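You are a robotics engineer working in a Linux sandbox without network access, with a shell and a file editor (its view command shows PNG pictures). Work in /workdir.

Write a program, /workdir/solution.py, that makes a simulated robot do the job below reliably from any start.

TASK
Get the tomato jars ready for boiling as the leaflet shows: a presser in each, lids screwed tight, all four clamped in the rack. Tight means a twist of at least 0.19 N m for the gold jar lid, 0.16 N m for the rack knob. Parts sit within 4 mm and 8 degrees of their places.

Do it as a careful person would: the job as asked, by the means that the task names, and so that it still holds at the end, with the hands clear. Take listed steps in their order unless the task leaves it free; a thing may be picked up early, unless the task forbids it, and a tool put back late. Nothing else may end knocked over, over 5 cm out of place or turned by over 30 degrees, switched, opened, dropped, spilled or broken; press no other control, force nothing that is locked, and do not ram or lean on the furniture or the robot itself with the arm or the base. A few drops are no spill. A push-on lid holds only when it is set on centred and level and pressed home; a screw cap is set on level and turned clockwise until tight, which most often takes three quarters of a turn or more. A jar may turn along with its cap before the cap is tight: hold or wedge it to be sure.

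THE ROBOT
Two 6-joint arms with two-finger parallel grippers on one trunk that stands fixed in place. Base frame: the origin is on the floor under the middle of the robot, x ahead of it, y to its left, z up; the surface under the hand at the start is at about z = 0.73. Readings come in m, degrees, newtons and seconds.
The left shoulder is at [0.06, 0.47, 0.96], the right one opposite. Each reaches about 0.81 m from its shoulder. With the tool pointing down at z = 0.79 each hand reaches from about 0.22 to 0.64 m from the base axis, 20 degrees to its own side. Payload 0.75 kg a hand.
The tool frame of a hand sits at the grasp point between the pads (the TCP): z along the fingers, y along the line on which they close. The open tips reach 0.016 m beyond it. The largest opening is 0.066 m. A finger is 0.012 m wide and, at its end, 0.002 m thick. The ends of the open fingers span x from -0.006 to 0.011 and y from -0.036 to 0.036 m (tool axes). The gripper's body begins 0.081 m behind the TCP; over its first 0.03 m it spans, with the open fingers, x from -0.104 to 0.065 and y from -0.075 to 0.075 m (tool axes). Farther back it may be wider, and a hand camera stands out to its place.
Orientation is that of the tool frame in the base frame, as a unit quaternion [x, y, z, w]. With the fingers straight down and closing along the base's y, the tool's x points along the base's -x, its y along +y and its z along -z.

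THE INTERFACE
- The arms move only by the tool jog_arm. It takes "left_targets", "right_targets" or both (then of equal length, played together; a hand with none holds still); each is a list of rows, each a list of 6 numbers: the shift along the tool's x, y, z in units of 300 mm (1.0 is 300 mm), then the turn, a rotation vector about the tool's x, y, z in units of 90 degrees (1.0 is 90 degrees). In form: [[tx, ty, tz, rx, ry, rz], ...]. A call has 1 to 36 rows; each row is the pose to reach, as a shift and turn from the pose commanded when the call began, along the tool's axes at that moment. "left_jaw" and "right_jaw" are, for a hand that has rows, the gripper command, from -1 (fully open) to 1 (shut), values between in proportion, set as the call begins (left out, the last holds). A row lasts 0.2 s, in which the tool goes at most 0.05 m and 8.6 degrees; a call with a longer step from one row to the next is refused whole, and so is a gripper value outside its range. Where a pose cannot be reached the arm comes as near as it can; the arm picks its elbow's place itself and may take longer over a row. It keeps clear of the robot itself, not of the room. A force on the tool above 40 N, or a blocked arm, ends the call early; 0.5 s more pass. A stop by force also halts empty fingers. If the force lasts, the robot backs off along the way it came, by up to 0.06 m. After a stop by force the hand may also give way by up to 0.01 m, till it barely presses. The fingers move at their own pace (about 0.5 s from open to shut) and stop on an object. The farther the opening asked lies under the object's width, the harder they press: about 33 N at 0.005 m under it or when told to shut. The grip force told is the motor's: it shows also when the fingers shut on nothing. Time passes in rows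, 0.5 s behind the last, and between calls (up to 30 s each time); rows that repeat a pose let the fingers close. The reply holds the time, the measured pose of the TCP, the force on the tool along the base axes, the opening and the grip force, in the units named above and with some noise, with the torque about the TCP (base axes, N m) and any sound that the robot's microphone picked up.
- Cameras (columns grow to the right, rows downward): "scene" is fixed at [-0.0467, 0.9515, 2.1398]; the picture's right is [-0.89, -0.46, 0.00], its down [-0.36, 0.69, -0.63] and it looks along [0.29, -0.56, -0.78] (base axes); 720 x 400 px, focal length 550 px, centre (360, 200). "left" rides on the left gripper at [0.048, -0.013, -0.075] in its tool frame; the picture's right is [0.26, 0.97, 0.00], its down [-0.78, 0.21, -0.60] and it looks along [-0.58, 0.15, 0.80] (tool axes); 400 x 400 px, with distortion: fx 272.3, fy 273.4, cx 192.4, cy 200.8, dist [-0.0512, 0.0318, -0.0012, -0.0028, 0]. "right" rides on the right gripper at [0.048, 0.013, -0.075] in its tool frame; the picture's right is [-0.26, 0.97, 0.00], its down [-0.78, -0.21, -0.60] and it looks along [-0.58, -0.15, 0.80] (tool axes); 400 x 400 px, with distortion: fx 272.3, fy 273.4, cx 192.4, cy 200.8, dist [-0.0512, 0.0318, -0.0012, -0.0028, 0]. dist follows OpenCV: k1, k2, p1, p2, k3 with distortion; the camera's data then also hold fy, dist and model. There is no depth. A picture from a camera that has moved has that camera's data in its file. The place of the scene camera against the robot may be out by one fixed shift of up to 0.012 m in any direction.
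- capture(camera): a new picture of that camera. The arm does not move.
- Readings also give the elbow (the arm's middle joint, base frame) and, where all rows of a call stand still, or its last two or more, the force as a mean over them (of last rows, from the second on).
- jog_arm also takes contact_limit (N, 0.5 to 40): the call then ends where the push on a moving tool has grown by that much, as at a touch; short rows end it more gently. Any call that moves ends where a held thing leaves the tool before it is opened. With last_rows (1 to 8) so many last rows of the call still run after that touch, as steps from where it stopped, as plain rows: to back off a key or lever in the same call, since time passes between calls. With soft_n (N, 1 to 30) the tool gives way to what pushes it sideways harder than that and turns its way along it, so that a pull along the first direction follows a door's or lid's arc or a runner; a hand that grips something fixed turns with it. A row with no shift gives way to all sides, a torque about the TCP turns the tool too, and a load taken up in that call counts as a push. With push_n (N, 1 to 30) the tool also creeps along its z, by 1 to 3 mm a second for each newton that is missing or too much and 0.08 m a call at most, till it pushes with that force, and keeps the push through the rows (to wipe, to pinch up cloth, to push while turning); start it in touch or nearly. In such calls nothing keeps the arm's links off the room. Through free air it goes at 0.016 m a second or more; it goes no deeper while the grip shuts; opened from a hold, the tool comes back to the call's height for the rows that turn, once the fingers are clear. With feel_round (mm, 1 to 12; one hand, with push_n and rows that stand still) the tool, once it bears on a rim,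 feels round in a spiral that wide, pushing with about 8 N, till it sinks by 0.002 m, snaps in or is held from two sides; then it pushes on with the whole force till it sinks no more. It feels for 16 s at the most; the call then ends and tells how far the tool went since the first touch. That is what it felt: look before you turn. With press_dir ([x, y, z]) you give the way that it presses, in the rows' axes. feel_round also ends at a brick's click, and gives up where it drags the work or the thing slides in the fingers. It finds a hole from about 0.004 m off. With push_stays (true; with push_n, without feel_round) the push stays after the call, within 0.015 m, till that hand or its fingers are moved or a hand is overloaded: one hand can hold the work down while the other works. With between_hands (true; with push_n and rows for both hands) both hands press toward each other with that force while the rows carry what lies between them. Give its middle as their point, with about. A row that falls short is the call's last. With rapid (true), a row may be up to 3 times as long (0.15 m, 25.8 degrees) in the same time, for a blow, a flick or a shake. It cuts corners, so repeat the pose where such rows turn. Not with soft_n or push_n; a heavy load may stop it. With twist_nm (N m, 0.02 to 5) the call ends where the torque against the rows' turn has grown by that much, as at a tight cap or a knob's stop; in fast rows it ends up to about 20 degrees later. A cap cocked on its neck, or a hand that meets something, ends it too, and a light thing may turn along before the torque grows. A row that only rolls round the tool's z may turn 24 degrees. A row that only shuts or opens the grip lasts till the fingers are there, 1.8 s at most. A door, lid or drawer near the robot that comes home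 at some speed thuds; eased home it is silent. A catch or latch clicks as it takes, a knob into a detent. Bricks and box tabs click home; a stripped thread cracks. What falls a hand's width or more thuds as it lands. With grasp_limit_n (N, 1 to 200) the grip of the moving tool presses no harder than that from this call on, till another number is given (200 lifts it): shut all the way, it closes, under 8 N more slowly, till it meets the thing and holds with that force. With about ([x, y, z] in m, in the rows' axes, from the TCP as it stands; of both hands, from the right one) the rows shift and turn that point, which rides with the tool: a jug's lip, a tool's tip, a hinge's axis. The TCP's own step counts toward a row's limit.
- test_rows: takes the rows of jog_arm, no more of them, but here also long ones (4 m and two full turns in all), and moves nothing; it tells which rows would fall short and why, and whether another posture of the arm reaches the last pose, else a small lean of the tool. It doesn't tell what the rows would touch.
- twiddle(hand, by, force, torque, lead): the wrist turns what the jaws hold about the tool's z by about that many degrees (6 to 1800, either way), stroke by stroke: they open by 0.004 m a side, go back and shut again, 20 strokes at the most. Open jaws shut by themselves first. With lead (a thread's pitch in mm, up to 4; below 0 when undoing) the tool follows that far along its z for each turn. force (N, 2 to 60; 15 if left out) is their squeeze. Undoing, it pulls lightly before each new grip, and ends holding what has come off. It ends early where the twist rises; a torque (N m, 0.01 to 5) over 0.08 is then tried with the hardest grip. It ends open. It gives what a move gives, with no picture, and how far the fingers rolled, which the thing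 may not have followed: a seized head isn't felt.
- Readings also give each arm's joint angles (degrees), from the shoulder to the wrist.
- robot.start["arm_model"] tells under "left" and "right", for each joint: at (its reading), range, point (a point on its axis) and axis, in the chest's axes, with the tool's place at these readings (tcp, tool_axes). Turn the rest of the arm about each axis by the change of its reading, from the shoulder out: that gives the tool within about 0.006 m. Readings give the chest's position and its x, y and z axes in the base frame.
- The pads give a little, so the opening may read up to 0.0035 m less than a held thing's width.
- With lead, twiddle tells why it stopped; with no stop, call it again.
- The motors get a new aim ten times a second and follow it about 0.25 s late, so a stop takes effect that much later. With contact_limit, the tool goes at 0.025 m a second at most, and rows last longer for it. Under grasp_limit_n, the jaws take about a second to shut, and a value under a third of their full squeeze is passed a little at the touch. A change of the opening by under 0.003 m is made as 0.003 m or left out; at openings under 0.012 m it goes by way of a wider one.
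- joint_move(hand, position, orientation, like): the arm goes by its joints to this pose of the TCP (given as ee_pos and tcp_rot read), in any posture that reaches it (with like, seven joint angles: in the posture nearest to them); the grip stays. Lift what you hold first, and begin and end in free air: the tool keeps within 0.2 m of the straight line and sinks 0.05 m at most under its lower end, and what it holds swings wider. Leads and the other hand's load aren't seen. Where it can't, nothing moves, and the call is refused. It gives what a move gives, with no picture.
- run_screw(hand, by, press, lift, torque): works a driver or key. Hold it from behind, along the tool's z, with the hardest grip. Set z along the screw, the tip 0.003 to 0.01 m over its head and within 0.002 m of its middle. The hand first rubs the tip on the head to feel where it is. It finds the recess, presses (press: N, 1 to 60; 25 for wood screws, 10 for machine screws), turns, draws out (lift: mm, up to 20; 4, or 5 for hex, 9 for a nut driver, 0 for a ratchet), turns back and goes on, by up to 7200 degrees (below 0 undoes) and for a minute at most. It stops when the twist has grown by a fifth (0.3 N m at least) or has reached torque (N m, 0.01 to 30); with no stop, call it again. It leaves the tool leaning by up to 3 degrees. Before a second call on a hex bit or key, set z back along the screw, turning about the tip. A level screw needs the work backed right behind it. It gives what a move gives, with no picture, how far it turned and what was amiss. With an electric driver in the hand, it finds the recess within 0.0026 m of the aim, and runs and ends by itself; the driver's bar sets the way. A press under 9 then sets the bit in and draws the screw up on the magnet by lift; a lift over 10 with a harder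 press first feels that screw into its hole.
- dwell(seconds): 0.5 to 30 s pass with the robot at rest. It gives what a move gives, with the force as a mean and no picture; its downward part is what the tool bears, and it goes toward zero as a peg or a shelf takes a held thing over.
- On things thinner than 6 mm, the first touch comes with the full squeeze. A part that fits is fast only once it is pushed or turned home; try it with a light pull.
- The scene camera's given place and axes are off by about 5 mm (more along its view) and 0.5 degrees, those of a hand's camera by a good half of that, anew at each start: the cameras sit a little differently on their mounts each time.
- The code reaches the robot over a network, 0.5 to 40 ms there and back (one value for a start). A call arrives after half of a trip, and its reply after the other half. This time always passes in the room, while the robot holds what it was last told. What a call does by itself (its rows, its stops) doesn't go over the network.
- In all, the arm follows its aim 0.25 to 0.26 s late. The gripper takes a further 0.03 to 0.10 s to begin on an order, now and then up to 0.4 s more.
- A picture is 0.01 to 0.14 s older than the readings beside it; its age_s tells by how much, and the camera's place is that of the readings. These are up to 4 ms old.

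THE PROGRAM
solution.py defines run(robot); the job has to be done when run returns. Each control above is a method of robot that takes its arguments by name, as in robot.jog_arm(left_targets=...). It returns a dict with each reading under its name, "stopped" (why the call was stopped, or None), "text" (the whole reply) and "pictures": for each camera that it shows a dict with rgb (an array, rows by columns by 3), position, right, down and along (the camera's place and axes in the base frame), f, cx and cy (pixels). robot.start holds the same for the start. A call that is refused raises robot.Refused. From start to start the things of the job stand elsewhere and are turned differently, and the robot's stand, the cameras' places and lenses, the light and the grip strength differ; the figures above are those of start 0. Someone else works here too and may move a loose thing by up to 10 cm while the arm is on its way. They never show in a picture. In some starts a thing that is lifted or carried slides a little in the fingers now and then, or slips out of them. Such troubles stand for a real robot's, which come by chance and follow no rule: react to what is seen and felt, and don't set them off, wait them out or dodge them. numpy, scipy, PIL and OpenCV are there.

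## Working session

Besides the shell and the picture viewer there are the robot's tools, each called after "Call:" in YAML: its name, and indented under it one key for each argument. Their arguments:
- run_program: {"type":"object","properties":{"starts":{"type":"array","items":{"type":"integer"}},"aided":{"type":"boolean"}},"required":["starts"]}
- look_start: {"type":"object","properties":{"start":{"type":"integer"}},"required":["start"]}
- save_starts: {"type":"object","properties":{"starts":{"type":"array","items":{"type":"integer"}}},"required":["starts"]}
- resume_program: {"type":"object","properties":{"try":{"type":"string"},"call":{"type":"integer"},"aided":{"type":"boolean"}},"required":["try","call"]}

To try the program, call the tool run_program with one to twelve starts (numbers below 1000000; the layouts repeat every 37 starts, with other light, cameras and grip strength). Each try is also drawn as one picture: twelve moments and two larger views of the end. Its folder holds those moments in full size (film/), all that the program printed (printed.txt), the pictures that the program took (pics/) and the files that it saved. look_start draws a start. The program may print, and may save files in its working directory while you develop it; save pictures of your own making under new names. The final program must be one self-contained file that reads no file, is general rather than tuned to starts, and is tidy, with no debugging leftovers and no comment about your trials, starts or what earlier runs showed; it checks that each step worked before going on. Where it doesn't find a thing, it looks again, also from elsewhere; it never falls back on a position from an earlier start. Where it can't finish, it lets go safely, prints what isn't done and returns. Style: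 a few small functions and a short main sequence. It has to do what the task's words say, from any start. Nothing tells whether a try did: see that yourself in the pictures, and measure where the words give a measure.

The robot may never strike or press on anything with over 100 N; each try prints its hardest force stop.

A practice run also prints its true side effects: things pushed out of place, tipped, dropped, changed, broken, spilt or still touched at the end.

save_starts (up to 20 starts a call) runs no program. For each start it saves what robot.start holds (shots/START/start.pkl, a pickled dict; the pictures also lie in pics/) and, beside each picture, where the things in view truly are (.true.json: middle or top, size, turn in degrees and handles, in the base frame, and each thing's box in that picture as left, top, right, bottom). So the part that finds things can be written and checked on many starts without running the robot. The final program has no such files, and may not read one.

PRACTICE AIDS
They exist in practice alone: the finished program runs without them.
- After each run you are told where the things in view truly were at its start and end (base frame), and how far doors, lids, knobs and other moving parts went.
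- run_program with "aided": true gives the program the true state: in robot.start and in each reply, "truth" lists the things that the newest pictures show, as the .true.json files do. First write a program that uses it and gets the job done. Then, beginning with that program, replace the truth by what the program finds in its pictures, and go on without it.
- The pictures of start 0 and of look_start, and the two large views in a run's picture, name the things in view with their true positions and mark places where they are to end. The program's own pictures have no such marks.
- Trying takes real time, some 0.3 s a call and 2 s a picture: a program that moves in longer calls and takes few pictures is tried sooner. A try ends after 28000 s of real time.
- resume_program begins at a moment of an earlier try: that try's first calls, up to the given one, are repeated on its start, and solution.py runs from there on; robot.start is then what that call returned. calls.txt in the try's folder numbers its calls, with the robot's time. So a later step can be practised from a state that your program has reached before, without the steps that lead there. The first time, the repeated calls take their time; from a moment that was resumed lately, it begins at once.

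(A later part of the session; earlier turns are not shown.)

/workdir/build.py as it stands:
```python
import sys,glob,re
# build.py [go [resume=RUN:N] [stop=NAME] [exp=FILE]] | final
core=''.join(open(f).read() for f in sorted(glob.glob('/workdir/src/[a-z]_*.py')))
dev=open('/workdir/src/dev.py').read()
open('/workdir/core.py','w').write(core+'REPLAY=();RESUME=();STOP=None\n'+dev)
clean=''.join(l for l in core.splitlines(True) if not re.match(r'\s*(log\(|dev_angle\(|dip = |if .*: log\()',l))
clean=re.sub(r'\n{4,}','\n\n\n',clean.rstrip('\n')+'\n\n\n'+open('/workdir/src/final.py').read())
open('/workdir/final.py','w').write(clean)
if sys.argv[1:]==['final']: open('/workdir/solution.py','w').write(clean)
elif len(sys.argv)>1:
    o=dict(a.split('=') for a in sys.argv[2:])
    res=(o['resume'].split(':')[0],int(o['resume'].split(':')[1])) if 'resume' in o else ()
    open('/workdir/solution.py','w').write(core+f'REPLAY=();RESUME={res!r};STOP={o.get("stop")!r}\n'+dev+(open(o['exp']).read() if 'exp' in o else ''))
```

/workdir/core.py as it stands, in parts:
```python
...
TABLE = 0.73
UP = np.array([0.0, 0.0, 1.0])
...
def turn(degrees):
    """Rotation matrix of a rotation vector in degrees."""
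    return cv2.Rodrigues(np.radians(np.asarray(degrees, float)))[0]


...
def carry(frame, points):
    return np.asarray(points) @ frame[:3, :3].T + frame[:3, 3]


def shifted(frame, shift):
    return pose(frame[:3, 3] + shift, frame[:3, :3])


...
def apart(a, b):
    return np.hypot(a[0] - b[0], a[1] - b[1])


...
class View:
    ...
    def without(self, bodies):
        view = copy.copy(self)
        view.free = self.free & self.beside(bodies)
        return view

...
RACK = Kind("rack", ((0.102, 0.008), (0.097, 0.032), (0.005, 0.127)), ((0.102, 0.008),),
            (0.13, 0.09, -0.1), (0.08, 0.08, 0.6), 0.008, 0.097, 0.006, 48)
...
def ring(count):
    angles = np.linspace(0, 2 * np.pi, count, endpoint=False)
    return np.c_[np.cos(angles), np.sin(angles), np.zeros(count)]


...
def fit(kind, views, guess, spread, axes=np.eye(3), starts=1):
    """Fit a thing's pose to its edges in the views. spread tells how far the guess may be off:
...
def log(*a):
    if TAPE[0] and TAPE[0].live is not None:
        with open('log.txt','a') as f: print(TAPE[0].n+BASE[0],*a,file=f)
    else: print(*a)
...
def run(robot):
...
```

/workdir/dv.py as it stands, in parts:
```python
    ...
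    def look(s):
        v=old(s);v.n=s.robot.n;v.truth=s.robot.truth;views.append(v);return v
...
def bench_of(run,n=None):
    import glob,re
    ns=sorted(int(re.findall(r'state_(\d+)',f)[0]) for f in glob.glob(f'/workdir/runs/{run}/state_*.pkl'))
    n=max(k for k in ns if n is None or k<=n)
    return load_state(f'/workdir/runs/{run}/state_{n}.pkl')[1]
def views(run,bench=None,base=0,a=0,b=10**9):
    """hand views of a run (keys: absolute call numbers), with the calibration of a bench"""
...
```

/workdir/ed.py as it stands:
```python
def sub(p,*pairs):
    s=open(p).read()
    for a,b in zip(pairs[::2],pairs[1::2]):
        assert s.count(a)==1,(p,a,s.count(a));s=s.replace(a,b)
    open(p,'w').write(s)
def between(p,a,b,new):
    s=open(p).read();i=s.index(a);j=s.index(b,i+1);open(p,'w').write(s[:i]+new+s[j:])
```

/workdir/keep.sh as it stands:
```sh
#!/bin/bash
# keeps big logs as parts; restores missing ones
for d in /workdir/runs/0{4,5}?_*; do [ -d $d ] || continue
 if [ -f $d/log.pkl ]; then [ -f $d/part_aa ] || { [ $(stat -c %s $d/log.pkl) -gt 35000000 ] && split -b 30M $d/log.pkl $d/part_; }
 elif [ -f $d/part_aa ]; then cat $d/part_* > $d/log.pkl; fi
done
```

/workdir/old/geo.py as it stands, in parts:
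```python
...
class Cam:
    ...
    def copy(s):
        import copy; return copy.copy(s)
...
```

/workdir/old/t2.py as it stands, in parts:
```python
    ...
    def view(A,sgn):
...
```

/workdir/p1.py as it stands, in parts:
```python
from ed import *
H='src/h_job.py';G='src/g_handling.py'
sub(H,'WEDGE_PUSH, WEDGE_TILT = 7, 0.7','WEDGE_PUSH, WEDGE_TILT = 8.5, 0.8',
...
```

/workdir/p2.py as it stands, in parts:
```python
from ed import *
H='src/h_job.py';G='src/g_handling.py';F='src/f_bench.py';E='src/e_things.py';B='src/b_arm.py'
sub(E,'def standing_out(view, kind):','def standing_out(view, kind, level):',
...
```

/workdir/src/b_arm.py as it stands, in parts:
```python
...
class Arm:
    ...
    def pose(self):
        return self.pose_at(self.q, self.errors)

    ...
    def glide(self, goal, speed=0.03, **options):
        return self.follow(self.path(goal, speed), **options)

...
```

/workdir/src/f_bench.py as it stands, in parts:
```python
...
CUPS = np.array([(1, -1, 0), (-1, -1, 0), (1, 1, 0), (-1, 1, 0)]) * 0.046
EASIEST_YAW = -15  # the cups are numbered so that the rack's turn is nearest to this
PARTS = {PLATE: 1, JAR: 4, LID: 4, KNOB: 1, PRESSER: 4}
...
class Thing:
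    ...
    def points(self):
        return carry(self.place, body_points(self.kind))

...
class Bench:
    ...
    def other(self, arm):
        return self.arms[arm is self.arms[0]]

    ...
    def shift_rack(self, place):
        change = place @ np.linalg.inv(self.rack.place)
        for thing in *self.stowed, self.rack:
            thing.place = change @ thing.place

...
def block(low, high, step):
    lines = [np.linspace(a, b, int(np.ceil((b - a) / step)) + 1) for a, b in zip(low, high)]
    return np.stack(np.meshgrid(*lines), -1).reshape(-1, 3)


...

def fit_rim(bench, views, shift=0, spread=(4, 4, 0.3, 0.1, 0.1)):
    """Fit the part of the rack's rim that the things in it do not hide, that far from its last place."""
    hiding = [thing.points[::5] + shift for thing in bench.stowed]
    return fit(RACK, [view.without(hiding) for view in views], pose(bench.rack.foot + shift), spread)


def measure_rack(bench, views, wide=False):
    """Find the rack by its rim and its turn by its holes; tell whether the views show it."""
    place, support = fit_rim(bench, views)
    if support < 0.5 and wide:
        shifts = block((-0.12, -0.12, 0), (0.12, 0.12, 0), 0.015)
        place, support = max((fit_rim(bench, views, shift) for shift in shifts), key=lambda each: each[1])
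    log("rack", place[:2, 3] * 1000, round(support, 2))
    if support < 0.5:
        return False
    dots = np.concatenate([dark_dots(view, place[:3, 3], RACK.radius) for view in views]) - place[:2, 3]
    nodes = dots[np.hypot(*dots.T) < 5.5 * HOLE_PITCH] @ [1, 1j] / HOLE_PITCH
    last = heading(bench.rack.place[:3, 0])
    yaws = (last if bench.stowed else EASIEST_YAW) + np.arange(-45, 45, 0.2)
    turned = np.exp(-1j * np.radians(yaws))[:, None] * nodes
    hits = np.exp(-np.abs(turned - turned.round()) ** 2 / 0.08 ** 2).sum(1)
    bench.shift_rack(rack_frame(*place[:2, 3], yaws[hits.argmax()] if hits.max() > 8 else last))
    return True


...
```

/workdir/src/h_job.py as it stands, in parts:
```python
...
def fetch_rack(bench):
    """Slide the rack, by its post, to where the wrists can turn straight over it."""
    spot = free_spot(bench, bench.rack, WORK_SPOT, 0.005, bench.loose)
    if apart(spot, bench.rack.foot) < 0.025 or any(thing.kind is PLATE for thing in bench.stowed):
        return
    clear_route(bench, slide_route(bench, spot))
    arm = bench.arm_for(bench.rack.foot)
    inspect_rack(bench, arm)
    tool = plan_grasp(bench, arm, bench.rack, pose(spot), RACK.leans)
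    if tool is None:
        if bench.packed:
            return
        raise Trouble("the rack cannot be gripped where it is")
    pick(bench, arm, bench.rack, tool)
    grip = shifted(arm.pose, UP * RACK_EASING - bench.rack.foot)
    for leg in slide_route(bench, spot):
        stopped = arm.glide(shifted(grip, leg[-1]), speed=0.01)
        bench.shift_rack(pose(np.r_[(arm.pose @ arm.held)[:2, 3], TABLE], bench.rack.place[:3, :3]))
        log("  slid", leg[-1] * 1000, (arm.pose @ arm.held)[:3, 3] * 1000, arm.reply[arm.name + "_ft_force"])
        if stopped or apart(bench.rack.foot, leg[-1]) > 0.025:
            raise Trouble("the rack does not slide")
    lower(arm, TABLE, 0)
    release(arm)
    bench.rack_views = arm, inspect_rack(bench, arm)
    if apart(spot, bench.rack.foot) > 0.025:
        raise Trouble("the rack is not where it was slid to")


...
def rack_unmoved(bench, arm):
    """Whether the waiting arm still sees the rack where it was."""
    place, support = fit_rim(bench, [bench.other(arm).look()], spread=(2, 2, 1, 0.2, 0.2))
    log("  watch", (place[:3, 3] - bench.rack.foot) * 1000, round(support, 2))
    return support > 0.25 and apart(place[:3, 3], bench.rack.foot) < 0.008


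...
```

View /workdir/v/a.png

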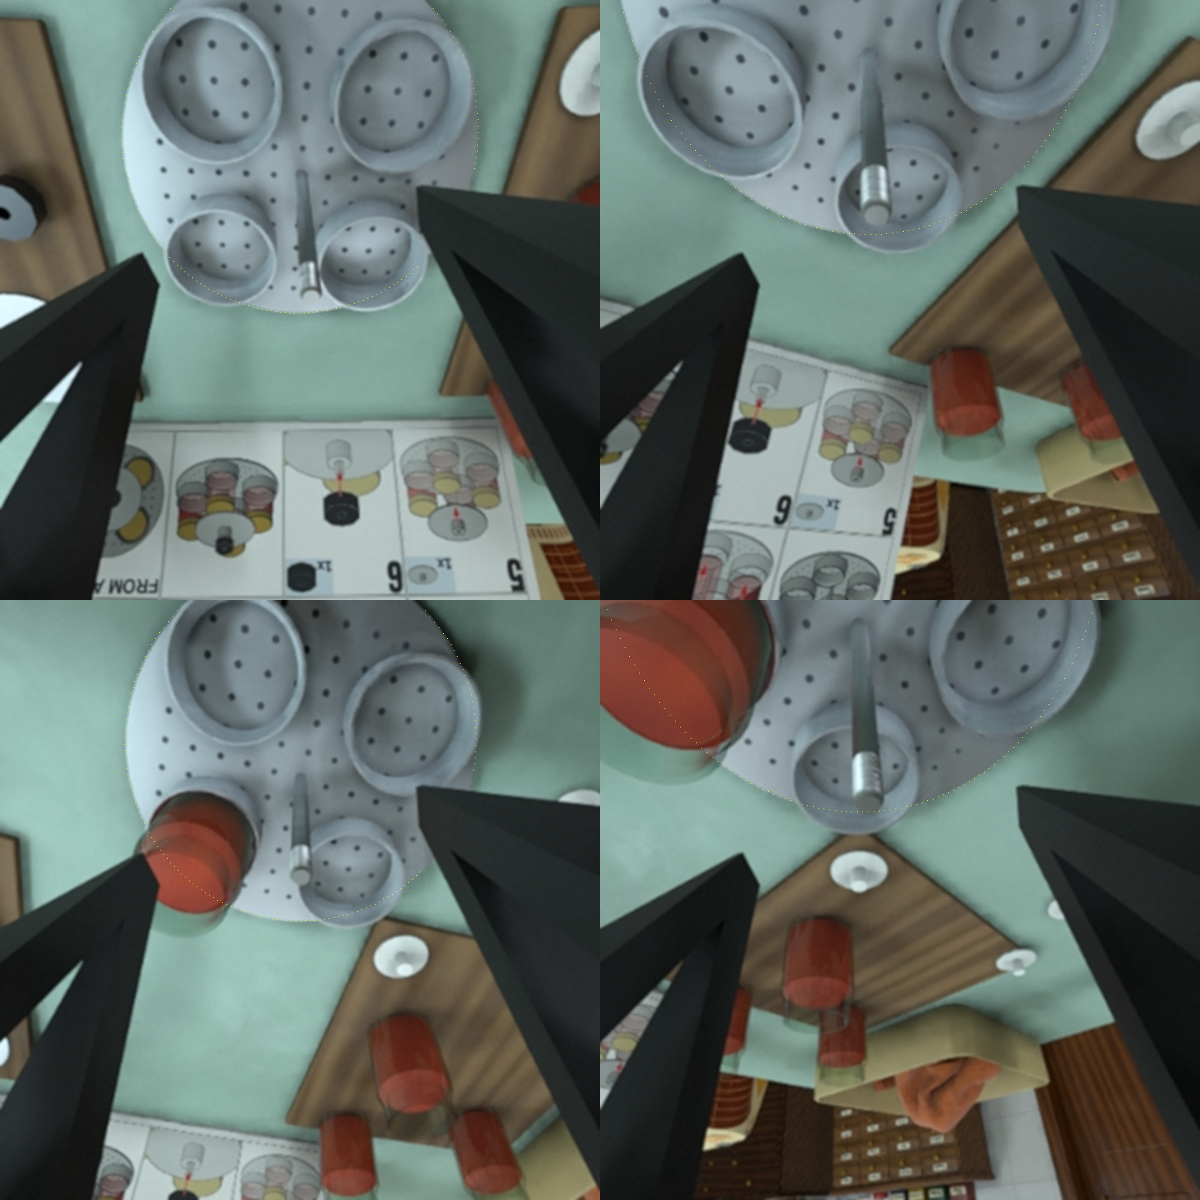

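```bash
cd /workdir && cat > p5.py <<'E'
from ed import *
between('src/f_bench.py','def fit_rim(','    log("rack"','''def fit_rim(bench, views, wide, spread=(4, 4, 0.3, 0.1, 0.1)):
    """Fit the part of the rack's rim that its cups and the things in them do not hide.
    If wide, also try far from its last place."""
    hiding = [carry(bench.rack.place, cup + CUP_HULL) for cup in CUPS] + [thing.points[::5] for thing in bench.stowed]

    def fit_at(shift):
        shown = [view.without([points + shift for points in hiding]) for view in views]
        return fit(RACK, shown, pose(bench.rack.foot + shift), spread)

    near = far = fit_at(0)
    if wide and near[1] < 0.65:
        far = max(map(fit_at, block((-0.12, -0.12, 0), (0.12, 0.12, 0), 0.015)), key=lambda each: each[1])
    return far if far[1] > near[1] + 0.15 else near


def measure_rack(bench, views, wide=False):
    """Find the rack by its rim and its turn by its holes; tell whether the views show it."""
    place, support = fit_rim(bench, views, wide)
''')
sub('src/f_bench.py','EASIEST_YAW = -15','CUP_HULL = np.r_[ring(16) * 0.033 + UP * 0.008, ring(16) * 0.033 + UP * 0.032]\nEASIEST_YAW = -15')
sub('src/h_job.py','[bench.other(arm).look()], spread=','[bench.other(arm).look()], wide=True, spread=')
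E
cat ed.py; python p5.py; python build.py; grep -n -A22 "^def fit_rim" src/f_bench.py
cat > t73.py <<'E'
from dv import *
import re,glob,time
from multiprocessing import Pool
def old_rim(bench, views, shift=0, spread=(4, 4, 0.3, 0.1, 0.1)):
    hiding = [thing.points[::5] + shift for thing in bench.stowed]
    return fit(RACK, [view.without(hiding) for view in views], pose(bench.rack.foot + shift), spread)
def one(run):
    out=[];L=[l for l in open(f'runs/{run}/log.txt')]
    b0=bench_of(run,76);V=views(run,b0,0,0,125)
    for l in L:
        n=int(l.split()[0]) if l.split()[0].isdigit() else 0
        if 'over' in l and '==' not in l and 'done' not in l: break
        if re.match(r'\d+ rack ',l) and n in V:
            x=[float(v) for v in re.findall(r'-?\d+\.\d*',l)]
            b=bench_of(run,n);b.shift_rack(pose([x[0]/1e3,x[1]/1e3,TABLE],b.rack.place[:3,:3]))
            vs=[V[n]]+([V[n-2]] if n-2 in V else [])
            p,s=fit_rim(b,vs,False);po,so=old_rim(b,vs)
            b.shift_rack(b.rack.place@pose(rotation=turn(UP*45)));s45=fit_rim(b,vs,False)[1];b.shift_rack(b.rack.place@pose(rotation=turn(UP*-45)))
            wr=[]
            P=b.rack.place.copy()
            for d in np.r_[ring(8)*0.025,ring(8)*0.05]:
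                b.shift_rack(shifted(P,d));q,w=fit_rim(b,vs,False)
                if apart(q[:3,3],P[:3,3])>0.004: wr.append(w)
            out.append(f'{n}:{len(vs)} {so:.2f}>{s:.2f}/{s45:.2f} w{max(wr):.2f} d{apart(p[:3,3],po[:3,3])*1e3:.1f}')
    return run,out
with Pool(2) as P:
    for r,o in P.imap(one,[f.split('/')[1] for f in sorted(glob.glob('runs/04[45]_*/log.pkl'))]): print(r[2:],' | '.join(o[1:]),flush=True)
E
OMP_NUM_THREADS=1 timeout 560 python t73.py
```

```text
def sub(p,*pairs):
    s=open(p).read()
    for a,b in zip(pairs[::2],pairs[1::2]):
        assert s.count(a)==1,(p,a,s.count(a));s=s.replace(a,b)
    open(p,'w').write(s)
def between(p,a,b,new):
    s=open(p).read();i=s.index(a);j=s.index(b,i+1);open(p,'w').write(s[:i]+new+s[j:])
143:def fit_rim(bench, views, wide, spread=(4, 4, 0.3, 0.1, 0.1)):
144-    """Fit the part of the rack's rim that its cups and the things in them do not hide.
145-    If wide, also try far from its last place."""
146-    hiding = [carry(bench.rack.place, cup + CUP_HULL) for cup in CUPS] + [thing.points[::5] for thing in bench.stowed]
147-
148-    def fit_at(shift):
149-        shown = [view.without([points + shift for points in hiding]) for view in views]
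150-        return fit(RACK, shown, pose(bench.rack.foot + shift), spread)
151-
152-    near = far = fit_at(0)
153-    if wide and near[1] < 0.65:
154-        far = max(map(fit_at, block((-0.12, -0.12, 0), (0.12, 0.12, 0), 0.015)), key=lambda each: each[1])
155-    return far if far[1] > near[1] + 0.15 else near
156-
157-
158-def measure_rack(bench, views, wide=False):
159-    """Find the rack by its rim and its turn by its holes; tell whether the views show it."""
160-    place, support = fit_rim(bench, views, wide)
161-    log("rack", place[:2, 3] * 1000, round(support, 2))
162-    if support < 0.5:
163-        return False
164-    dots = np.concatenate([dark_dots(view, place[:3, 3], RACK.radius) for view in views]) - place[:2, 3]
165-    nodes = dots[np.hypot(*dots.T) < 5.5 * HOLE_PITCH] @ [1, 1j] / HOLE_PITCH
4_start42 74:2 0.76>0.95/0.66 w0.44 d0.0 | 77:1 0.66>0.95/0.45 w0.52 d0.1 | 95:2 0.74>0.84/0.71 w0.38 d0.0
4_start45 75:2 0.70>0.90/0.62 w0.35 d0.0 | 78:1 0.52>0.80/0.27 w0.76 d0.1 | 98:2 0.72>0.90/0.66 w0.30 d0.0 | 103:2 0.76>0.88/0.73 w0.30 d0.0
4_start51 74:2 0.76>0.94/0.69 w0.42 d0.0 | 78:1 0.60>0.96/0.54 w0.57 d0.1 | 91:2 0.20>0.17/0.21 w0.80 d6.3 | 97:2 0.78>0.80/0.86 w0.53 d0.0 | 101:2 0.79>0.78/0.84 w0.40 d0.0
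4_start53 74:2 0.76>0.96/0.67 w0.41 d0.0 | 78:1 0.61>0.97/0.40 w0.46 d0.1 | 94:2 0.75>0.95/0.66 w0.37 d0.0
4_start57 74:2 0.78>0.95/0.70 w0.43 d0.0 | 77:1 0.65>0.94/0.51 w0.47 d0.1 | 94:2 0.76>0.95/0.68 w0.33 d0.1 | 99:2 0.75>0.94/0.65 w0.40 d0.0
4_start59 74:2 0.79>0.98/0.68 w0.44 d0.0 | 79:1 0.66>0.96/0.49 w0.55 d0.1 | 99:2 0.71>0.82/0.67 w0.37 d0.1
4_start63 74:2 0.76>0.96/0.67 w0.38 d0.0 | 79:1 0.62>0.93/0.43 w0.60 d0.1 | 92:2 0.71>0.87/0.67 w0.33 d0.1 | 97:2 0.74>0.87/0.69 w0.37 d0.0
4_start7 75:2 0.77>0.95/0.68 w0.40 d0.0 | 79:1 0.66>0.95/0.52 w0.45 d0.1 | 96:2 0.74>0.95/0.64 w0.35 d0.1 | 101:2 0.75>0.96/0.64 w0.42 d0.0
5_start37 74:2 0.75>0.95/0.66 w0.38 d0.1 | 78:1 0.56>0.95/0.36 w0.43 d0.0 | 90:2 0.73>0.94/0.64 w0.32 d0.0 | 95:2 0.70>0.91/0.61 w0.34 d0.0
5_start39 75:2 0.74>0.93/0.64 w0.41 d0.0 | 78:1 0.59>0.97/0.60 w0.54 d0.1 | 91:2 0.71>0.84/0.64 w0.35 d0.0 | 96:2 0.75>0.89/0.72 w0.38 d0.0
5_start41 74:2 0.76>0.95/0.67 w0.41 d0.0 | 77:1 0.60>0.97/0.40 w0.46 d0.1 | 90:2 0.73>0.95/0.62 w0.36 d0.0 | 95:2 0.70>0.95/0.61 w0.36 d0.0
5_start43 102:2 0.75>0.93/0.65 w0.39 d0.0 | 106:1 0.66>0.97/0.52 w0.45 d0.0 | 118:2 0.72>0.92/0.64 w0.37 d0.0 | 123:2 0.74>0.95/0.66 w0.39 d0.0
5_start46 99:2 0.74>0.93/0.64 w0.40 d0.0 | 104:1 0.65>0.99/0.46 w0.45 d0.0 | 117:2 0.64>0.81/0.56 w0.37 d0.1
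5_start54 75:2 0.77>0.93/0.70 w0.39 d0.0 | 77:2 0.69>0.92/0.52 w0.38 d0.1 | 90:2 0.72>0.88/0.66 w0.37 d0.0
```

```bash
cd /workdir && cat > t74.py <<'E'
from dv import *
import re,glob,time
from multiprocessing import Pool
def one(run):
    L=[l for l in open(f'runs/{run}/log.txt') if l.split()[0].isdigit()]
    V=views(run,bench_of(run,120),0,0);W=[];odd=[];R=[];S=[]
    states=sorted(int(re.findall(r'state_(\d+)',f)[0]) for f in glob.glob(f'runs/{run}/state_*.pkl'))
    last=None
    for l in L:
        n=int(l.split()[0]);x=[float(v) for v in re.findall(r'-?\d+\.\d*(?:e[-+]\d+)?',l)]
        if re.match(r'\d+ rack ',l) and x[2]>=0.5: last=x
        if 'survey [' in l and not S:
            b=bench_of(run,n-1);S.append(round(fit_rim(b,[v for k,v in V.items() if k<=n][-16:],False)[1],2))
        if 'watch' in l and n>states[2]:
            b=bench_of(run,n);b.shift_rack(pose([last[0]/1e3,last[1]/1e3,TABLE],b.rack.place[:3,:3]))
            p,s=fit_rim(b,[V[n]],True,(2,2,1,.2,.2));d=apart(p[:3,3],b.rack.foot)*1e3
            if s<0.7 or d>5: odd.append(f'{n}:{x[3]}>{s:.2f} d{d:.0f}')
            else: W.append(s)
    for n in states[2:]:
        b=bench_of(run,n)
        if b.rack_views[1]: R.append(fit_rim(b,b.rack_views[1],False)[1])
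    return run[2:],S,'watch min %.2f'%min(W),'rack min %.2f'%min(R),odd
with Pool(2) as P:
    for r in P.imap(one,[f.split('/')[1] for f in sorted(glob.glob('runs/04[45]_*/log.pkl'))]): print(*r,flush=True)
E
OMP_NUM_THREADS=1 timeout 560 python t74.py
```

```text
multiprocessing.pool.RemoteTraceback: 
"""
Traceback (most recent call last):
  File "/workdir/t74.py", line 13, in one
    b=bench_of(run,n-1);S.append(round(fit_rim(b,[v for k,v in V.items() if k<=n][-16:],False)[1],2))
  File "/workdir/dv.py", line 45, in bench_of
    n=max(k for k in ns if n is None or k<=n)
ValueError: max() iterable argument is empty
"""

The above exception was the direct cause of the following exception:

Traceback (most recent call last):
  File "/workdir/t74.py", line 24, in <module>
    for r in P.imap(one,[f.split('/')[1] for f in sorted(glob.glob('runs/04[45]_*/log.pkl'))]): print(*r,flush=True)
             ~~~~~~^^^^^^^^^^^^^^^^^^^^^^^^^^^^^^^^^^^^^^^^^^^^^^^^^^^^^^^^^^^^^^^^^^^^^^^^^^^
ValueError: max() iterable argument is empty
```

```bash
cd /workdir && sed -i 's/b=bench_of(run,n-1);S/b=bench_of(run,n);S/; s/bench_of(run,120)/bench_of(run)/' t74.py && ls runs/044_start42 | head -30 | tr '\n' ' '; OMP_NUM_THREADS=1 timeout 560 python t74.py
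```

```text
calls.txt film film.png log.pkl log.txt part_aa part_ab pics printed.txt solution.py state_1103.pkl state_157.pkl state_192.pkl state_224.pkl state_252.pkl state_288.pkl state_319.pkl state_357.pkl state_37.pkl state_382.pkl state_411.pkl state_439.pkl state_465.pkl state_495.pkl state_580.pkl state_653.pkl state_70.pkl state_748.pkl state_816.pkl state_847.pkl 4_start42 [np.float64(0.93)] watch min 0.85 rack min 0.80 []
4_start45 [np.float64(0.92)] watch min 0.90 rack min 0.88 ['376:0.9>0.90 d5', '408:0.93>0.93 d5', '435:0.87>0.87 d5', '450:0.93>0.93 d5', '522:0.92>0.93 d5', '770:0.95>0.94 d6', '796:0.93>0.92 d5']
4_start51 [np.float64(0.93)] watch min 0.85 rack min 0.91 []
4_start53 [np.float64(0.94)] watch min 0.88 rack min 0.83 []
4_start57 [np.float64(0.95)] watch min 0.91 rack min 0.88 []
4_start59 [np.float64(0.96)] watch min 0.91 rack min 0.88 []
4_start63 [np.float64(0.95)] watch min 0.90 rack min 0.90 []
4_start7 [np.float64(0.95)] watch min 0.89 rack min 0.71 []
5_start37 [np.float64(0.96)] watch min 0.81 rack min 0.89 ['157:0.28>0.82 d48', '718:0.27>0.95 d36', '1188:0.84>0.87 d12']
5_start39 [np.float64(0.95)] watch min 0.82 rack min 0.93 ['263:0.28>0.88 d77', '701:0.68>0.92 d22', '1455:0.38>0.95 d28']
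5_start41 [np.float64(0.97)] watch min 0.89 rack min 0.72 ['528:0.34>0.91 d66', '1148:0.53>0.91 d30']
5_start43 [np.float64(0.96)] watch min 0.92 rack min 0.72 ['256:0.29>0.94 d44', '613:0.35>0.93 d51', '1103:0.73>0.72 d13']
5_start46 [np.float64(0.95)] watch min 0.77 rack min 0.75 []
5_start54 [np.float64(0.95)] watch min 0.83 rack min 0.86 ['274:0.46>0.93 d33', '620:0.34>0.94 d33']
```

```bash
cd /workdir && cat > p6.py <<'E'
from ed import *
sub('src/f_bench.py','''    if support < 0.5:
        return False
    dots''','''    if support < 0.55:
        return False
    dots''')
sub('src/h_job.py','return support > 0.25 and apart(place[:3, 3], bench.rack.foot) < 0.008','return support > 0.45 and apart(place[:3, 3], bench.rack.foot) < 0.01',
'''        stopped = arm.glide(shifted(grip, leg[-1]), speed=0.01)
''','''        stopped = arm.glide(shifted(grip, leg[-1]), speed=0.01)
        lag = (leg[-1] - (arm.pose @ arm.held)[:3, 3]) * [1, 1, 0]
        if bench.stowed and not stopped and 0.015 < np.linalg.norm(lag) < 0.05:
            stopped = arm.glide(shifted(grip, leg[-1] + 0.8 * lag), speed=0.005)
''')
E
python p6.py && python build.py go exp=e16.py && grep -h "slid" runs/044_*/log.txt | head -8
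```

```text
87   slid [365.46 -89.31 730.  ] [367.07 -95.6  729.05] [9.0, 7.2, -7.0]
88   slid [304. -66. 730.] [297.65 -69.37 729.81] [7.7, 11.5, -10.3]
90   slid [359.22 -23.96 730.  ] [367.6  -30.95 729.17] [8.2, 10.1, -6.9]
91   slid [300.   0. 730.] [290.21  -0.   730.15] [1.3, 0.1, -9.9]
83   slid [357.71 -33.01 730.  ] [362.32 -42.1  727.28] [11.2, 10.4, -8.3]
84   slid [300.   0. 730.] [291.72  -0.45 732.63] [-3.3, -12.7, -2.8]
101 TROUBLE the rack is not where it was slid to
152   slid [328.33  21.24 730.  ] [324.13  26.22 728.5 ] [-10.1, 13.4, -4.5]
```

Call:
run_program:
  starts: [41,54,39,38,47,49]
  aided: true

```text
start 41: the program ran to its end; ended at 2340 s after 1259 calls; force stops 1, the hardest at 40 N; side effects: none; picture: runs/046_start41/film.png
truly, at the start (base frame, m): boiling rack middle [0.446, -0.036, 0.794], turned -90.0 degrees; small tomato jar middle [0.482, 0.121, 0.779], turned -107.0 degrees; jar presser middle [0.363, 0.111, 0.743], turned 73.0 degrees; small tomato jar middle [0.566, 0.318, 0.779], turned -99.0 degrees; jar presser middle [0.271, 0.229, 0.738], turned 127.0 degrees; small tomato jar middle [0.608, 0.197, 0.779], turned -52.0 degrees; jar presser middle [0.402, 0.249, 0.746], turned -90.0 degrees; small tomato jar middle [0.491, 0.221, 0.779], turned 35.0 degrees; jar presser middle [0.36, 0.32, 0.743], turned -127.0 degrees; clamp plate middle [0.594, -0.25, 0.748], turned -90.0 degrees; gold jar lid middle [0.405, -0.22, 0.744], turned -90.0 degrees; gold jar lid middle [0.258, -0.342, 0.736], turned -47.0 degrees; gold jar lid middle [0.487, -0.22, 0.744], turned -90.0 degrees; gold jar lid middle [0.585, -0.36, 0.744], turned -130.0 degrees; rack knob middle [0.465, -0.39, 0.748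], turned -90.0 degrees; tomato jar board middle [0.515, 0.215, 0.734], turned -90.0 degrees
truly, at the end (base frame, m): boiling rack middle [0.317, -0.018, 0.794], turned -81.0 degrees; small tomato jar middle [0.357, 0.035, 0.778], turned 76.0 degrees; small tomato jar middle [0.278, -0.069, 0.778], turned 29.0 degrees; jar presser middle [0.37, -0.056, 0.807], turned 55.0 degrees; small tomato jar middle [0.266, 0.021, 0.778], turned 113.0 degrees; jar presser middle [0.357, 0.036, 0.807], turned 130.0 degrees; small tomato jar middle [0.369, -0.055, 0.778], turned 98.0 degrees; clamp plate middle [0.318, -0.018, 0.832], turned 64.0 degrees; gold jar lid middle [0.278, -0.069, 0.815], turned 165.0 degrees; gold jar lid middle [0.369, -0.055, 0.815], turned -163.0 degrees; gold jar lid middle [0.357, 0.035, 0.815], turned -180.0 degrees; gold jar lid middle [0.266, 0.021, 0.815], turned -173.0 degrees; rack knob middle [0.317, -0.018, 0.852], turned -30.0 degrees; tomato jar board middle [0.515, 0.215, 0.734], turned -90.0 degrees; jar lid board middle [0.515, -0.305, 0.734], turned -90.0 degrees
TEST shifted 10 [  4.13 -70.3    0.  ]
Trouble: the rack does not slide
TEST shifted 12 [ 45.28 -61.43   0.  ]
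Lid 1 is tight at 0.28 N m.
Lid 2 is tight at 0.32 N m.
Lid 3 is tight at 0.26 N m.
Lid 4 is tight at 0.25 N m.
TEST shifted 19 [ 41.91 -43.7    0.  ]
Trouble: the rack has moved
The knob is tight at 0.30 N m.

start 54: the program ran to its end; ended at 2781 s after 1454 calls; force stops 1, the hardest at 45 N; side effects: none; picture: runs/046_start54/film.png
truly, at the start (base frame, m): boiling rack middle [0.487, 0.004, 0.794], turned -95.0 degrees; small tomato jar middle [0.357, 0.161, 0.776], turned 91.0 degrees; jar presser middle [0.665, 0.265, 0.744], turned -117.0 degrees; small tomato jar middle [0.475, 0.347, 0.779], turned -2.0 degrees; jar presser middle [0.402, 0.231, 0.746], turned -90.0 degrees; small tomato jar middle [0.569, 0.247, 0.779], turned 120.0 degrees; jar presser middle [0.324, 0.238, 0.738], turned 101.0 degrees; small tomato jar middle [0.591, 0.347, 0.779], turned 141.0 degrees; jar presser middle [0.371, 0.358, 0.746], turned -77.0 degrees; clamp plate middle [0.594, -0.2, 0.748], turned -90.0 degrees; gold jar lid middle [0.406, -0.196, 0.744], turned 95.0 degrees; gold jar lid middle [0.372, -0.319, 0.744], turned 36.0 degrees; gold jar lid middle [0.487, -0.17, 0.744], turned -90.0 degrees; gold jar lid middle [0.59, -0.348, 0.744], turned -159.0 degrees; tomato jar board middle [0.515, 0.265, 0.734], turned -90.0 degrees; jar lid board middle [0.515, -0.255, 0.734], turned -90.0 degrees
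truly, at the end (base frame, m): boiling rack middle [0.294, -0.026, 0.794], turned -81.0 degrees; small tomato jar middle [0.243, 0.012, 0.778], turned -173.0 degrees; small tomato jar middle [0.346, -0.064, 0.778], turned 45.0 degrees; jar presser middle [0.332, 0.027, 0.807], turned 123.0 degrees; small tomato jar middle [0.333, 0.026, 0.778], turned -68.0 degrees; small tomato jar middle [0.256, -0.08, 0.778], turned -47.0 degrees; clamp plate middle [0.294, -0.026, 0.832], turned -24.0 degrees; gold jar lid middle [0.256, -0.08, 0.815], turned -4.0 degrees; gold jar lid middle [0.346, -0.064, 0.815], turned -15.0 degrees; gold jar lid middle [0.333, 0.026, 0.815], turned -165.0 degrees; gold jar lid middle [0.243, 0.012, 0.815], turned 154.0 degrees; rack knob middle [0.294, -0.026, 0.852], turned -176.0 degrees; tomato jar board middle [0.515, 0.265, 0.734], turned -90.0 degrees; jar lid board middle [0.515, -0.255, 0.734], turned -90.0 degrees
Trouble: the rack is not where it was slid to
Trouble: the left arm was stopped: stopped in row 10 (left hand): the held thing left the tool; the commanded pose is now the measured one
TEST shifted 9 [ 12.   -40.92   0.  ]
Trouble: the rack has moved
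Lid 1 is tight at 0.25 N m.
Lid 2 is tight at 0.22 N m.
TEST shifted 16 [60.88  8.87  0.  ]
Lid 3 is tight at 0.22 N m.
Lid 4 is tight at 0.24 N m.
TEST shifted 19 [ -3.57 -44.09   0.  ]
Trouble: the rack has moved
The knob is tight at 0.26 N m.

start 39: the program ran to its end; ended at 2660 s after 1396 calls; force stops 2, the hardest at 40 N; side effects: none; picture: runs/046_start39/film.png
truly, at the start (base frame, m): boiling rack middle [0.53, -0.045, 0.794], turned -90.0 degrees; small tomato jar middle [0.525, 0.13, 0.779], turned -90.0 degrees; jar presser middle [0.57, 0.316, 0.746], turned 134.0 degrees; small tomato jar middle [0.571, 0.237, 0.779], turned 10.0 degrees; jar presser middle [0.32, 0.317, 0.738], turned 122.0 degrees; small tomato jar middle [0.668, 0.117, 0.779], turned 80.0 degrees; jar presser middle [0.35, 0.186, 0.738], turned -10.0 degrees; small tomato jar middle [0.677, 0.211, 0.779], turned 128.0 degrees; jar presser middle [0.452, 0.317, 0.746], turned -90.0 degrees; clamp plate middle [0.646, -0.222, 0.748], turned 94.0 degrees; gold jar lid middle [0.455, -0.22, 0.744], turned -90.0 degrees; gold jar lid middle [0.449, -0.372, 0.744], turned 106.0 degrees; gold jar lid middle [0.525, -0.193, 0.744], turned -91.0 degrees; gold jar lid middle [0.541, -0.31, 0.744], turned -90.0 degrees; rack knob middle [0.515, -0.39, 0.748], turned -90.0 degrees; jar lid board middle [0.565, -0.305, 0.734], turned -90.0 degrees
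truly, at the end (base frame, m): boiling rack middle [0.3, -0.046, 0.794], turned -95.0 degrees; small tomato jar middle [0.251, -0.087, 0.778], turned 164.0 degrees; small tomato jar middle [0.341, -0.095, 0.778], turned -43.0 degrees; small tomato jar middle [0.26, 0.004, 0.778], turned -113.0 degrees; small tomato jar middle [0.349, -0.004, 0.778], turned -51.0 degrees; clamp plate middle [0.3, -0.046, 0.832], turned 135.0 degrees; gold jar lid middle [0.251, -0.087, 0.815], turned 167.0 degrees; gold jar lid middle [0.341, -0.095, 0.815], turned 49.0 degrees; gold jar lid middle [0.26, 0.004, 0.815], turned -165.0 degrees; gold jar lid middle [0.349, -0.004, 0.815], turned -161.0 degrees; rack knob middle [0.351, -0.08, 0.833], turned 144.0 degrees; tomato jar board middle [0.566, 0.216, 0.734], turned -90.0 degrees; jar lid board middle [0.565, -0.305, 0.734], turned -90.0 degrees
TEST shifted 6 [ 12.73 -38.36   0.  ]
Trouble: the rack has moved
Trouble: the rack does not slide
Trouble: the rack does not slide
Trouble: the rack does not slide
TEST shifted 13 [46.02 14.29  0.  ]
Trouble: the rack has moved
Lid 1 is tight at 0.26 N m.
Lid 2 is tight at 0.27 N m.
Lid 3 is tight at 0.26 N m.
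Lid 4 is tight at 0.25 N m.
TEST shifted 20 [ 12.01 -48.25   0.  ]
Trouble: the rack has moved
Trouble: the knob is not on the post
Trouble: the knob is not on the post
Trouble: the knob is not on the post
Trouble: the knob is not on the post
Trouble: the knob is not on the post
Not done: tightening the knob

start 38: the program ran to its end; ended at 2247 s after 1228 calls; force stops 3, the hardest at 44 N; side effects: none; picture: runs/046_start38/film.png
truly, at the start (base frame, m): boiling rack middle [0.517, -0.003, 0.794], turned -92.0 degrees; small tomato jar middle [0.525, 0.18, 0.779], turned -90.0 degrees; jar presser middle [0.454, 0.229, 0.746], turned -73.0 degrees; small tomato jar middle [0.613, 0.165, 0.779], turned 123.0 degrees; jar presser middle [0.335, 0.232, 0.738], turned 27.0 degrees; small tomato jar middle [0.603, 0.303, 0.779], turned -25.0 degrees; jar presser middle [0.44, 0.317, 0.746], turned 72.0 degrees; small tomato jar middle [0.689, 0.309, 0.779], turned 174.0 degrees; jar presser middle [0.334, 0.369, 0.738], turned -146.0 degrees; clamp plate middle [0.644, -0.2, 0.748], turned -90.0 degrees; gold jar lid middle [0.455, -0.17, 0.744], turned -90.0 degrees; gold jar lid middle [0.431, -0.333, 0.744], turned -139.0 degrees; gold jar lid middle [0.633, -0.331, 0.744], turned -10.0 degrees; gold jar lid middle [0.535, -0.234, 0.744], turned 19.0 degrees; rack knob middle [0.515, -0.34, 0.748], turned -90.0 degrees; tomato jar board middle [0.565, 0.265, 0.734], turned -90.0 degrees
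truly, at the end (base frame, m): boiling rack middle [0.293, 0.014, 0.794], turned -50.0 degrees; small tomato jar middle [0.356, 0.01, 0.778], turned 48.0 degrees; jar presser middle [0.258, 0.024, 0.809], turned -47.0 degrees; small tomato jar middle [0.298, 0.08, 0.778], turned -3.0 degrees; small tomato jar middle [0.287, -0.052, 0.778], turned -131.0 degrees; small tomato jar middle [0.24, 0.022, 0.785], turned 161.0 degrees; jar presser middle [0.358, 0.009, 0.807], turned 61.0 degrees; clamp plate middle [0.644, -0.2, 0.748], turned -90.0 degrees; gold jar lid middle [0.287, -0.052, 0.815], turned 175.0 degrees; gold jar lid middle [0.356, 0.01, 0.815], turned 76.0 degrees; gold jar lid middle [0.262, 0.025, 0.819], turned -8.0 degrees; gold jar lid middle [0.298, 0.08, 0.815], turned -33.0 degrees; rack knob middle [0.515, -0.34, 0.748], turned -90.0 degrees; tomato jar board middle [0.565, 0.265, 0.734], turned -90.0 degrees; jar lid board middle [0.565, -0.255, 0.734], turned -90.0 degrees
TEST shifted 6 [91.94  3.22  0.  ]
Trouble: a presser is no longer where it was
Trouble: the rack does not slide
TEST shifted 13 [ 33.23 -63.81   0.  ]
Trouble: the rack has moved
Trouble: the rack does not slide
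Lid 1 is tight at 0.26 N m.
Lid 2 is tight at 0.27 N m.
Lid 3 is tight at 0.30 N m.
Trouble: the left arm was stopped: stopped in row 2 (left hand): the force on the tool passed its limit at 40 N (the readings are from after the stop); the commanded pose is now the measured one
Trouble: the left arm does not get where it should
Trouble: the left arm does not get where it should
Trouble: the left arm does not get where it should
Trouble: a lid is not on its jar
Trouble: a lid is not on its jar
Not done: tightening lid 4

start 47: the program ran to its end; ended at 2423 s after 1326 calls; force stops 0; side effects: none; picture: runs/046_start47/film.png
truly, at the start (base frame, m): boiling rack middle [0.475, -0.041, 0.794], turned -89.0 degrees; small tomato jar middle [0.475, 0.13, 0.779], turned -90.0 degrees; jar presser middle [0.402, 0.113, 0.746], turned -90.0 degrees; small tomato jar middle [0.475, 0.257, 0.779], turned 71.0 degrees; jar presser middle [0.295, 0.207, 0.738], turned 2.0 degrees; small tomato jar middle [0.554, 0.115, 0.779], turned 110.0 degrees; jar presser middle [0.41, 0.184, 0.746], turned -163.0 degrees; small tomato jar middle [0.562, 0.274, 0.779], turned 24.0 degrees; jar presser middle [0.281, 0.271, 0.738], turned -168.0 degrees; clamp plate middle [0.594, -0.25, 0.748], turned -90.0 degrees; gold jar lid middle [0.405, -0.22, 0.744], turned -90.0 degrees; gold jar lid middle [0.31, -0.32, 0.736], turned -44.0 degrees; gold jar lid middle [0.487, -0.22, 0.744], turned -90.0 degrees; gold jar lid middle [0.557, -0.374, 0.744], turned -34.0 degrees; rack knob middle [0.465, -0.39, 0.748], turned -90.0 degrees; tomato jar board middle [0.515, 0.215, 0.734], turned -90.0 degrees
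truly, at the end (base frame, m): boiling rack middle [0.362, -0.033, 0.794], turned -72.0 degrees; small tomato jar middle [0.333, -0.09, 0.778], turned 132.0 degrees; jar presser middle [0.307, -0.003, 0.807], turned 152.0 degrees; small tomato jar middle [0.42, -0.063, 0.778], turned 109.0 degrees; small tomato jar middle [0.305, -0.004, 0.778], turned 26.0 degrees; small tomato jar middle [0.392, 0.024, 0.778], turned -133.0 degrees; clamp plate middle [0.362, -0.033, 0.832], turned -45.0 degrees; gold jar lid middle [0.333, -0.09, 0.815], turned -145.0 degrees; gold jar lid middle [0.42, -0.063, 0.815], turned 164.0 degrees; gold jar lid middle [0.392, 0.024, 0.815], turned -149.0 degrees; gold jar lid middle [0.305, -0.004, 0.815], turned -50.0 degrees; rack knob middle [0.362, -0.033, 0.852], turned -28.0 degrees; tomato jar board middle [0.515, 0.215, 0.734], turned -90.0 degrees; jar lid board middle [0.515, -0.305, 0.734], turned -90.0 degrees
TEST shifted 9 [ 24.06 -39.24   0.  ]
Trouble: the rack has moved
Trouble: a lid is no longer where it was
Lid 1 is tight at 0.24 N m.
Lid 2 is tight at 0.28 N m.
TEST shifted 16 [ 29.37 -30.72   0.  ]
Lid 3 is tight at 0.26 N m.
Lid 4 is tight at 0.25 N m.
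TEST shifted 20 [ 55.09 -19.22   0.  ]
Trouble: the rack has moved
The knob is tight at 0.28 N m.

start 49: the program ran to its end; ended at 3009 s after 1566 calls; force stops 1, the hardest at 41 N; side effects: none; picture: runs/046_start49/film.png
truly, at the start (base frame, m): boiling rack middle [0.48, 0.005, 0.794], turned -90.0 degrees; small tomato jar middle [0.475, 0.18, 0.779], turned -90.0 degrees; jar presser middle [0.402, 0.163, 0.746], turned -90.0 degrees; small tomato jar middle [0.67, 0.277, 0.776], turned -9.0 degrees; jar presser middle [0.377, 0.255, 0.746], turned -179.0 degrees; small tomato jar middle [0.591, 0.159, 0.779], turned -108.0 degrees; jar presser middle [0.298, 0.256, 0.738], turned 97.0 degrees; small tomato jar middle [0.527, 0.319, 0.779], turned -146.0 degrees; jar presser middle [0.28, 0.381, 0.738], turned -6.0 degrees; clamp plate middle [0.594, -0.2, 0.748], turned -90.0 degrees; gold jar lid middle [0.383, -0.364, 0.743], turned 41.0 degrees; gold jar lid middle [0.361, -0.253, 0.742], turned 4.0 degrees; gold jar lid middle [0.487, -0.17, 0.744], turned -90.0 degrees; gold jar lid middle [0.542, -0.38, 0.744], turned -172.0 degrees; tomato jar board middle [0.515, 0.265, 0.734], turned -90.0 degrees; jar lid board middle [0.515, -0.255, 0.734], turned -90.0 degrees
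truly, at the end (base frame, m): boiling rack middle [0.288, 0.008, 0.794], turned -92.0 degrees; small tomato jar middle [0.24, -0.038, 0.778], turned 76.0 degrees; small tomato jar middle [0.242, 0.055, 0.778], turned 76.0 degrees; small tomato jar middle [0.334, 0.054, 0.778], turned 45.0 degrees; small tomato jar middle [0.332, -0.038, 0.778], turned -110.0 degrees; clamp plate middle [0.288, 0.007, 0.832], turned -108.0 degrees; gold jar lid middle [0.332, -0.038, 0.815], turned -11.0 degrees; gold jar lid middle [0.24, -0.038, 0.815], turned -80.0 degrees; gold jar lid middle [0.242, 0.055, 0.815], turned 150.0 degrees; gold jar lid middle [0.334, 0.054, 0.815], turned 97.0 degrees; rack knob middle [0.288, 0.008, 0.852], turned -34.0 degrees; tomato jar board middle [0.515, 0.265, 0.734], turned -90.0 degrees; jar lid board middle [0.515, -0.255, 0.734], turned -90.0 degrees
Trouble: no jar is to be seen
Trouble: no jar is to be seen
Trouble: a presser is no longer where it was
TEST shifted 7 [ 4.89 55.86  0.  ]
Trouble: the rack has moved
Trouble: the rack does not slide
Trouble: the rack does not slide
Lid 1 is tight at 0.27 N m.
Lid 2 is tight at 0.28 N m.
Lid 3 is tight at 0.31 N m.
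Lid 4 is tight at 0.28 N m.
TEST shifted 18 [ -5.97 -45.25   0.  ]
TEST shifted 19 [15.24 47.03  0.  ]
Trouble: the rack has moved
The knob is tight at 0.29 N m.
```

```bash
cd /workdir && bash keep.sh >/dev/null 2>&1; grep -n "tighten_lid \[3\]" runs/046_start38/log.txt | head -1; awk '/== tighten_lid \[3\]/{f=1} f' runs/046_start38/log.txt | head -30 | cut -c1-220; echo; grep -E "survey|TROUBLE" runs/046_start49/log.txt | head -9 | cut -c1-330; echo; grep -hE "slid|TROUBLE the rack d" runs/046_start{39,49}/log.txt | cut -c1-120; echo;  grep -B5 -m1 "slid to" runs/046_start54/log.txt
```

```text
266:1019 == tighten_lid [3]
1019 == tighten_lid [3]
1019   fit lid [227.12  18.82 813.97] 0.2 0.95 0.98
1024   watch [-0.14  0.96 -0.19] 0.9
1041   rub 0.5999999999999999 0 [ 0.02 -1.22  0.3 ] [0.26 0.26 0.17 0.22 0.22 0.15 0.22 0.21 0.19 0.19 0.23 0.2 ] [1.7, -9.1, 34.6]
1074 TROUBLE the left arm was stopped: stopped in row 2 (left hand): the force on the tool passed its limit at 40 N (the readings are from after the stop); the commanded pose is now the measured one
1104 TROUBLE the left arm does not get where it should
1126 TROUBLE the left arm does not get where it should
1140 TROUBLE the left arm does not get where it should
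1146   by joints
1180 rack [291.6   13.06] 0.93
1180 survey [('c', 642, -201), ('k', 513, -341)]
1180 == tighten_lid [3]
1185 rack [291.45  12.7 ] 0.97
1185   fit lid [227.35  20.66 806.15] 0.2 0.39 0.27
1185 TROUBLE a lid is not on its jar
1220 rack [291.34  13.12] 0.92
1220 survey [('c', 642, -201), ('k', 514, -341)]
1220 == tighten_lid [3]
1225 rack [291.25  12.83] 0.97
1225   fit lid [227.46  20.71 806.2 ] 0.1 0.4 0.28
1225 TROUBLE a lid is not on its jar

37 == survey []
104 survey [('c', 593, -203), ('j', 476, 177), ('j', 591, 155), ('j', 527, 315), ('l', 486, -172), ('l', 382, -365), ('l', 540, -384), ('l', 361, -255), ('k', 464, -342), ('p', 403, 160), ('p', 297, 254), ('p', 280, 378), ('p', 378, 253)]
213 TROUBLE no jar is to be seen
282 survey [('c', 593, -203), ('l', 486, -172), ('l', 382, -365), ('l', 540, -384), ('l', 361, -255), ('k', 464, -343), ('p', 403, 160), ('p', 298, 253), ('p', 280, 378), ('p', 378, 252)]
282 TROUBLE no jar is to be seen
318 survey [('c', 593, -203), ('j', 665, 273), ('l', 486, -172), ('l', 540, -383), ('l', 361, -255), ('l', 382, -365), ('k', 464, -343), ('p', 297, 254), ('p', 402, 161), ('p', 280, 378), ('p', 377, 253)]
363 TROUBLE a presser is no longer where it was
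399 survey [('c', 593, -203), ('l', 486, -172), ('l', 540, -383), ('l', 382, -365), ('l', 361, -255), ('k', 464, -343), ('p', 298, 254), ('p', 324, 335), ('p', 402, 160), ('p', 377, 253)]
467 TROUBLE the rack has moved

82   slid [395.23 -40.33 730.  ] [402.73 -48.94 729.89] [11.3, 7.8, -7.8]
83   slid [300.   0. 730.] [288.05  -0.35 729.47] [2.9, 2.7, -11.2]
322   slid [314.14 -12.47 730.  ] [328.04  -8.8  728.36] [-14.0, -14.4, -7.9]
324   slid [300.   0. 730.] [264.68   9.6  730.98] [-0.1, -1.7, -20.3]
324 TROUBLE the rack does not slide
383   slid [332.23   4.03 730.  ] [355.69  12.69 729.66] [-17.7, 17.5, -6.8]
383 TROUBLE the rack does not slide
435   slid [307.77  -2.04 730.  ] [283.82 -10.48 730.12] [3.2, 4.6, -4.0]
435 TROUBLE the rack does not slide
120   slid [320.54   1.96 730.  ] [331.16  10.56 729.75] [9.4, -11.9, -5.2]
121   slid [300.   0. 730.] [292.93   2.74 729.59] [6.4, -10.9, -8.6]
530   slid [324.6   21.64 730.  ] [335.59  18.23 729.08] [-14.5, 12.6, -4.6]
532   slid [300.   0. 730.] [251.73 -18.37 729.95] [-1.2, 8.1, -12.4]
532 TROUBLE the rack does not slide
585   slid [365.67   2.   730.  ] [397.75  -8.78 729.14] [-8.6, -2.2, -3.2]
585 TROUBLE the rack does not slide
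638   slid [389.25   5.24 730.  ] [393.67   8.53 730.53] [-8.3, -25.3, -4.1]
639   slid [300.   0. 730.] [297.09   7.38 730.74] [13.6, 17.2, -11.5]

88   slid [332.74  13.03 730.  ] [336.22  20.8  728.85] [4.4, -3.0, -3.6]
89   slid [300.   0. 730.] [295.54   2.34 730.11] [5.1, -9.0, -6.7]
97 rack [294.85   4.31] 0.12
103 rack [355.85  -0.17] 0.92
107 rack [355.65  -0.16] 0.96
107 TROUBLE the rack is not where it was slid to
```

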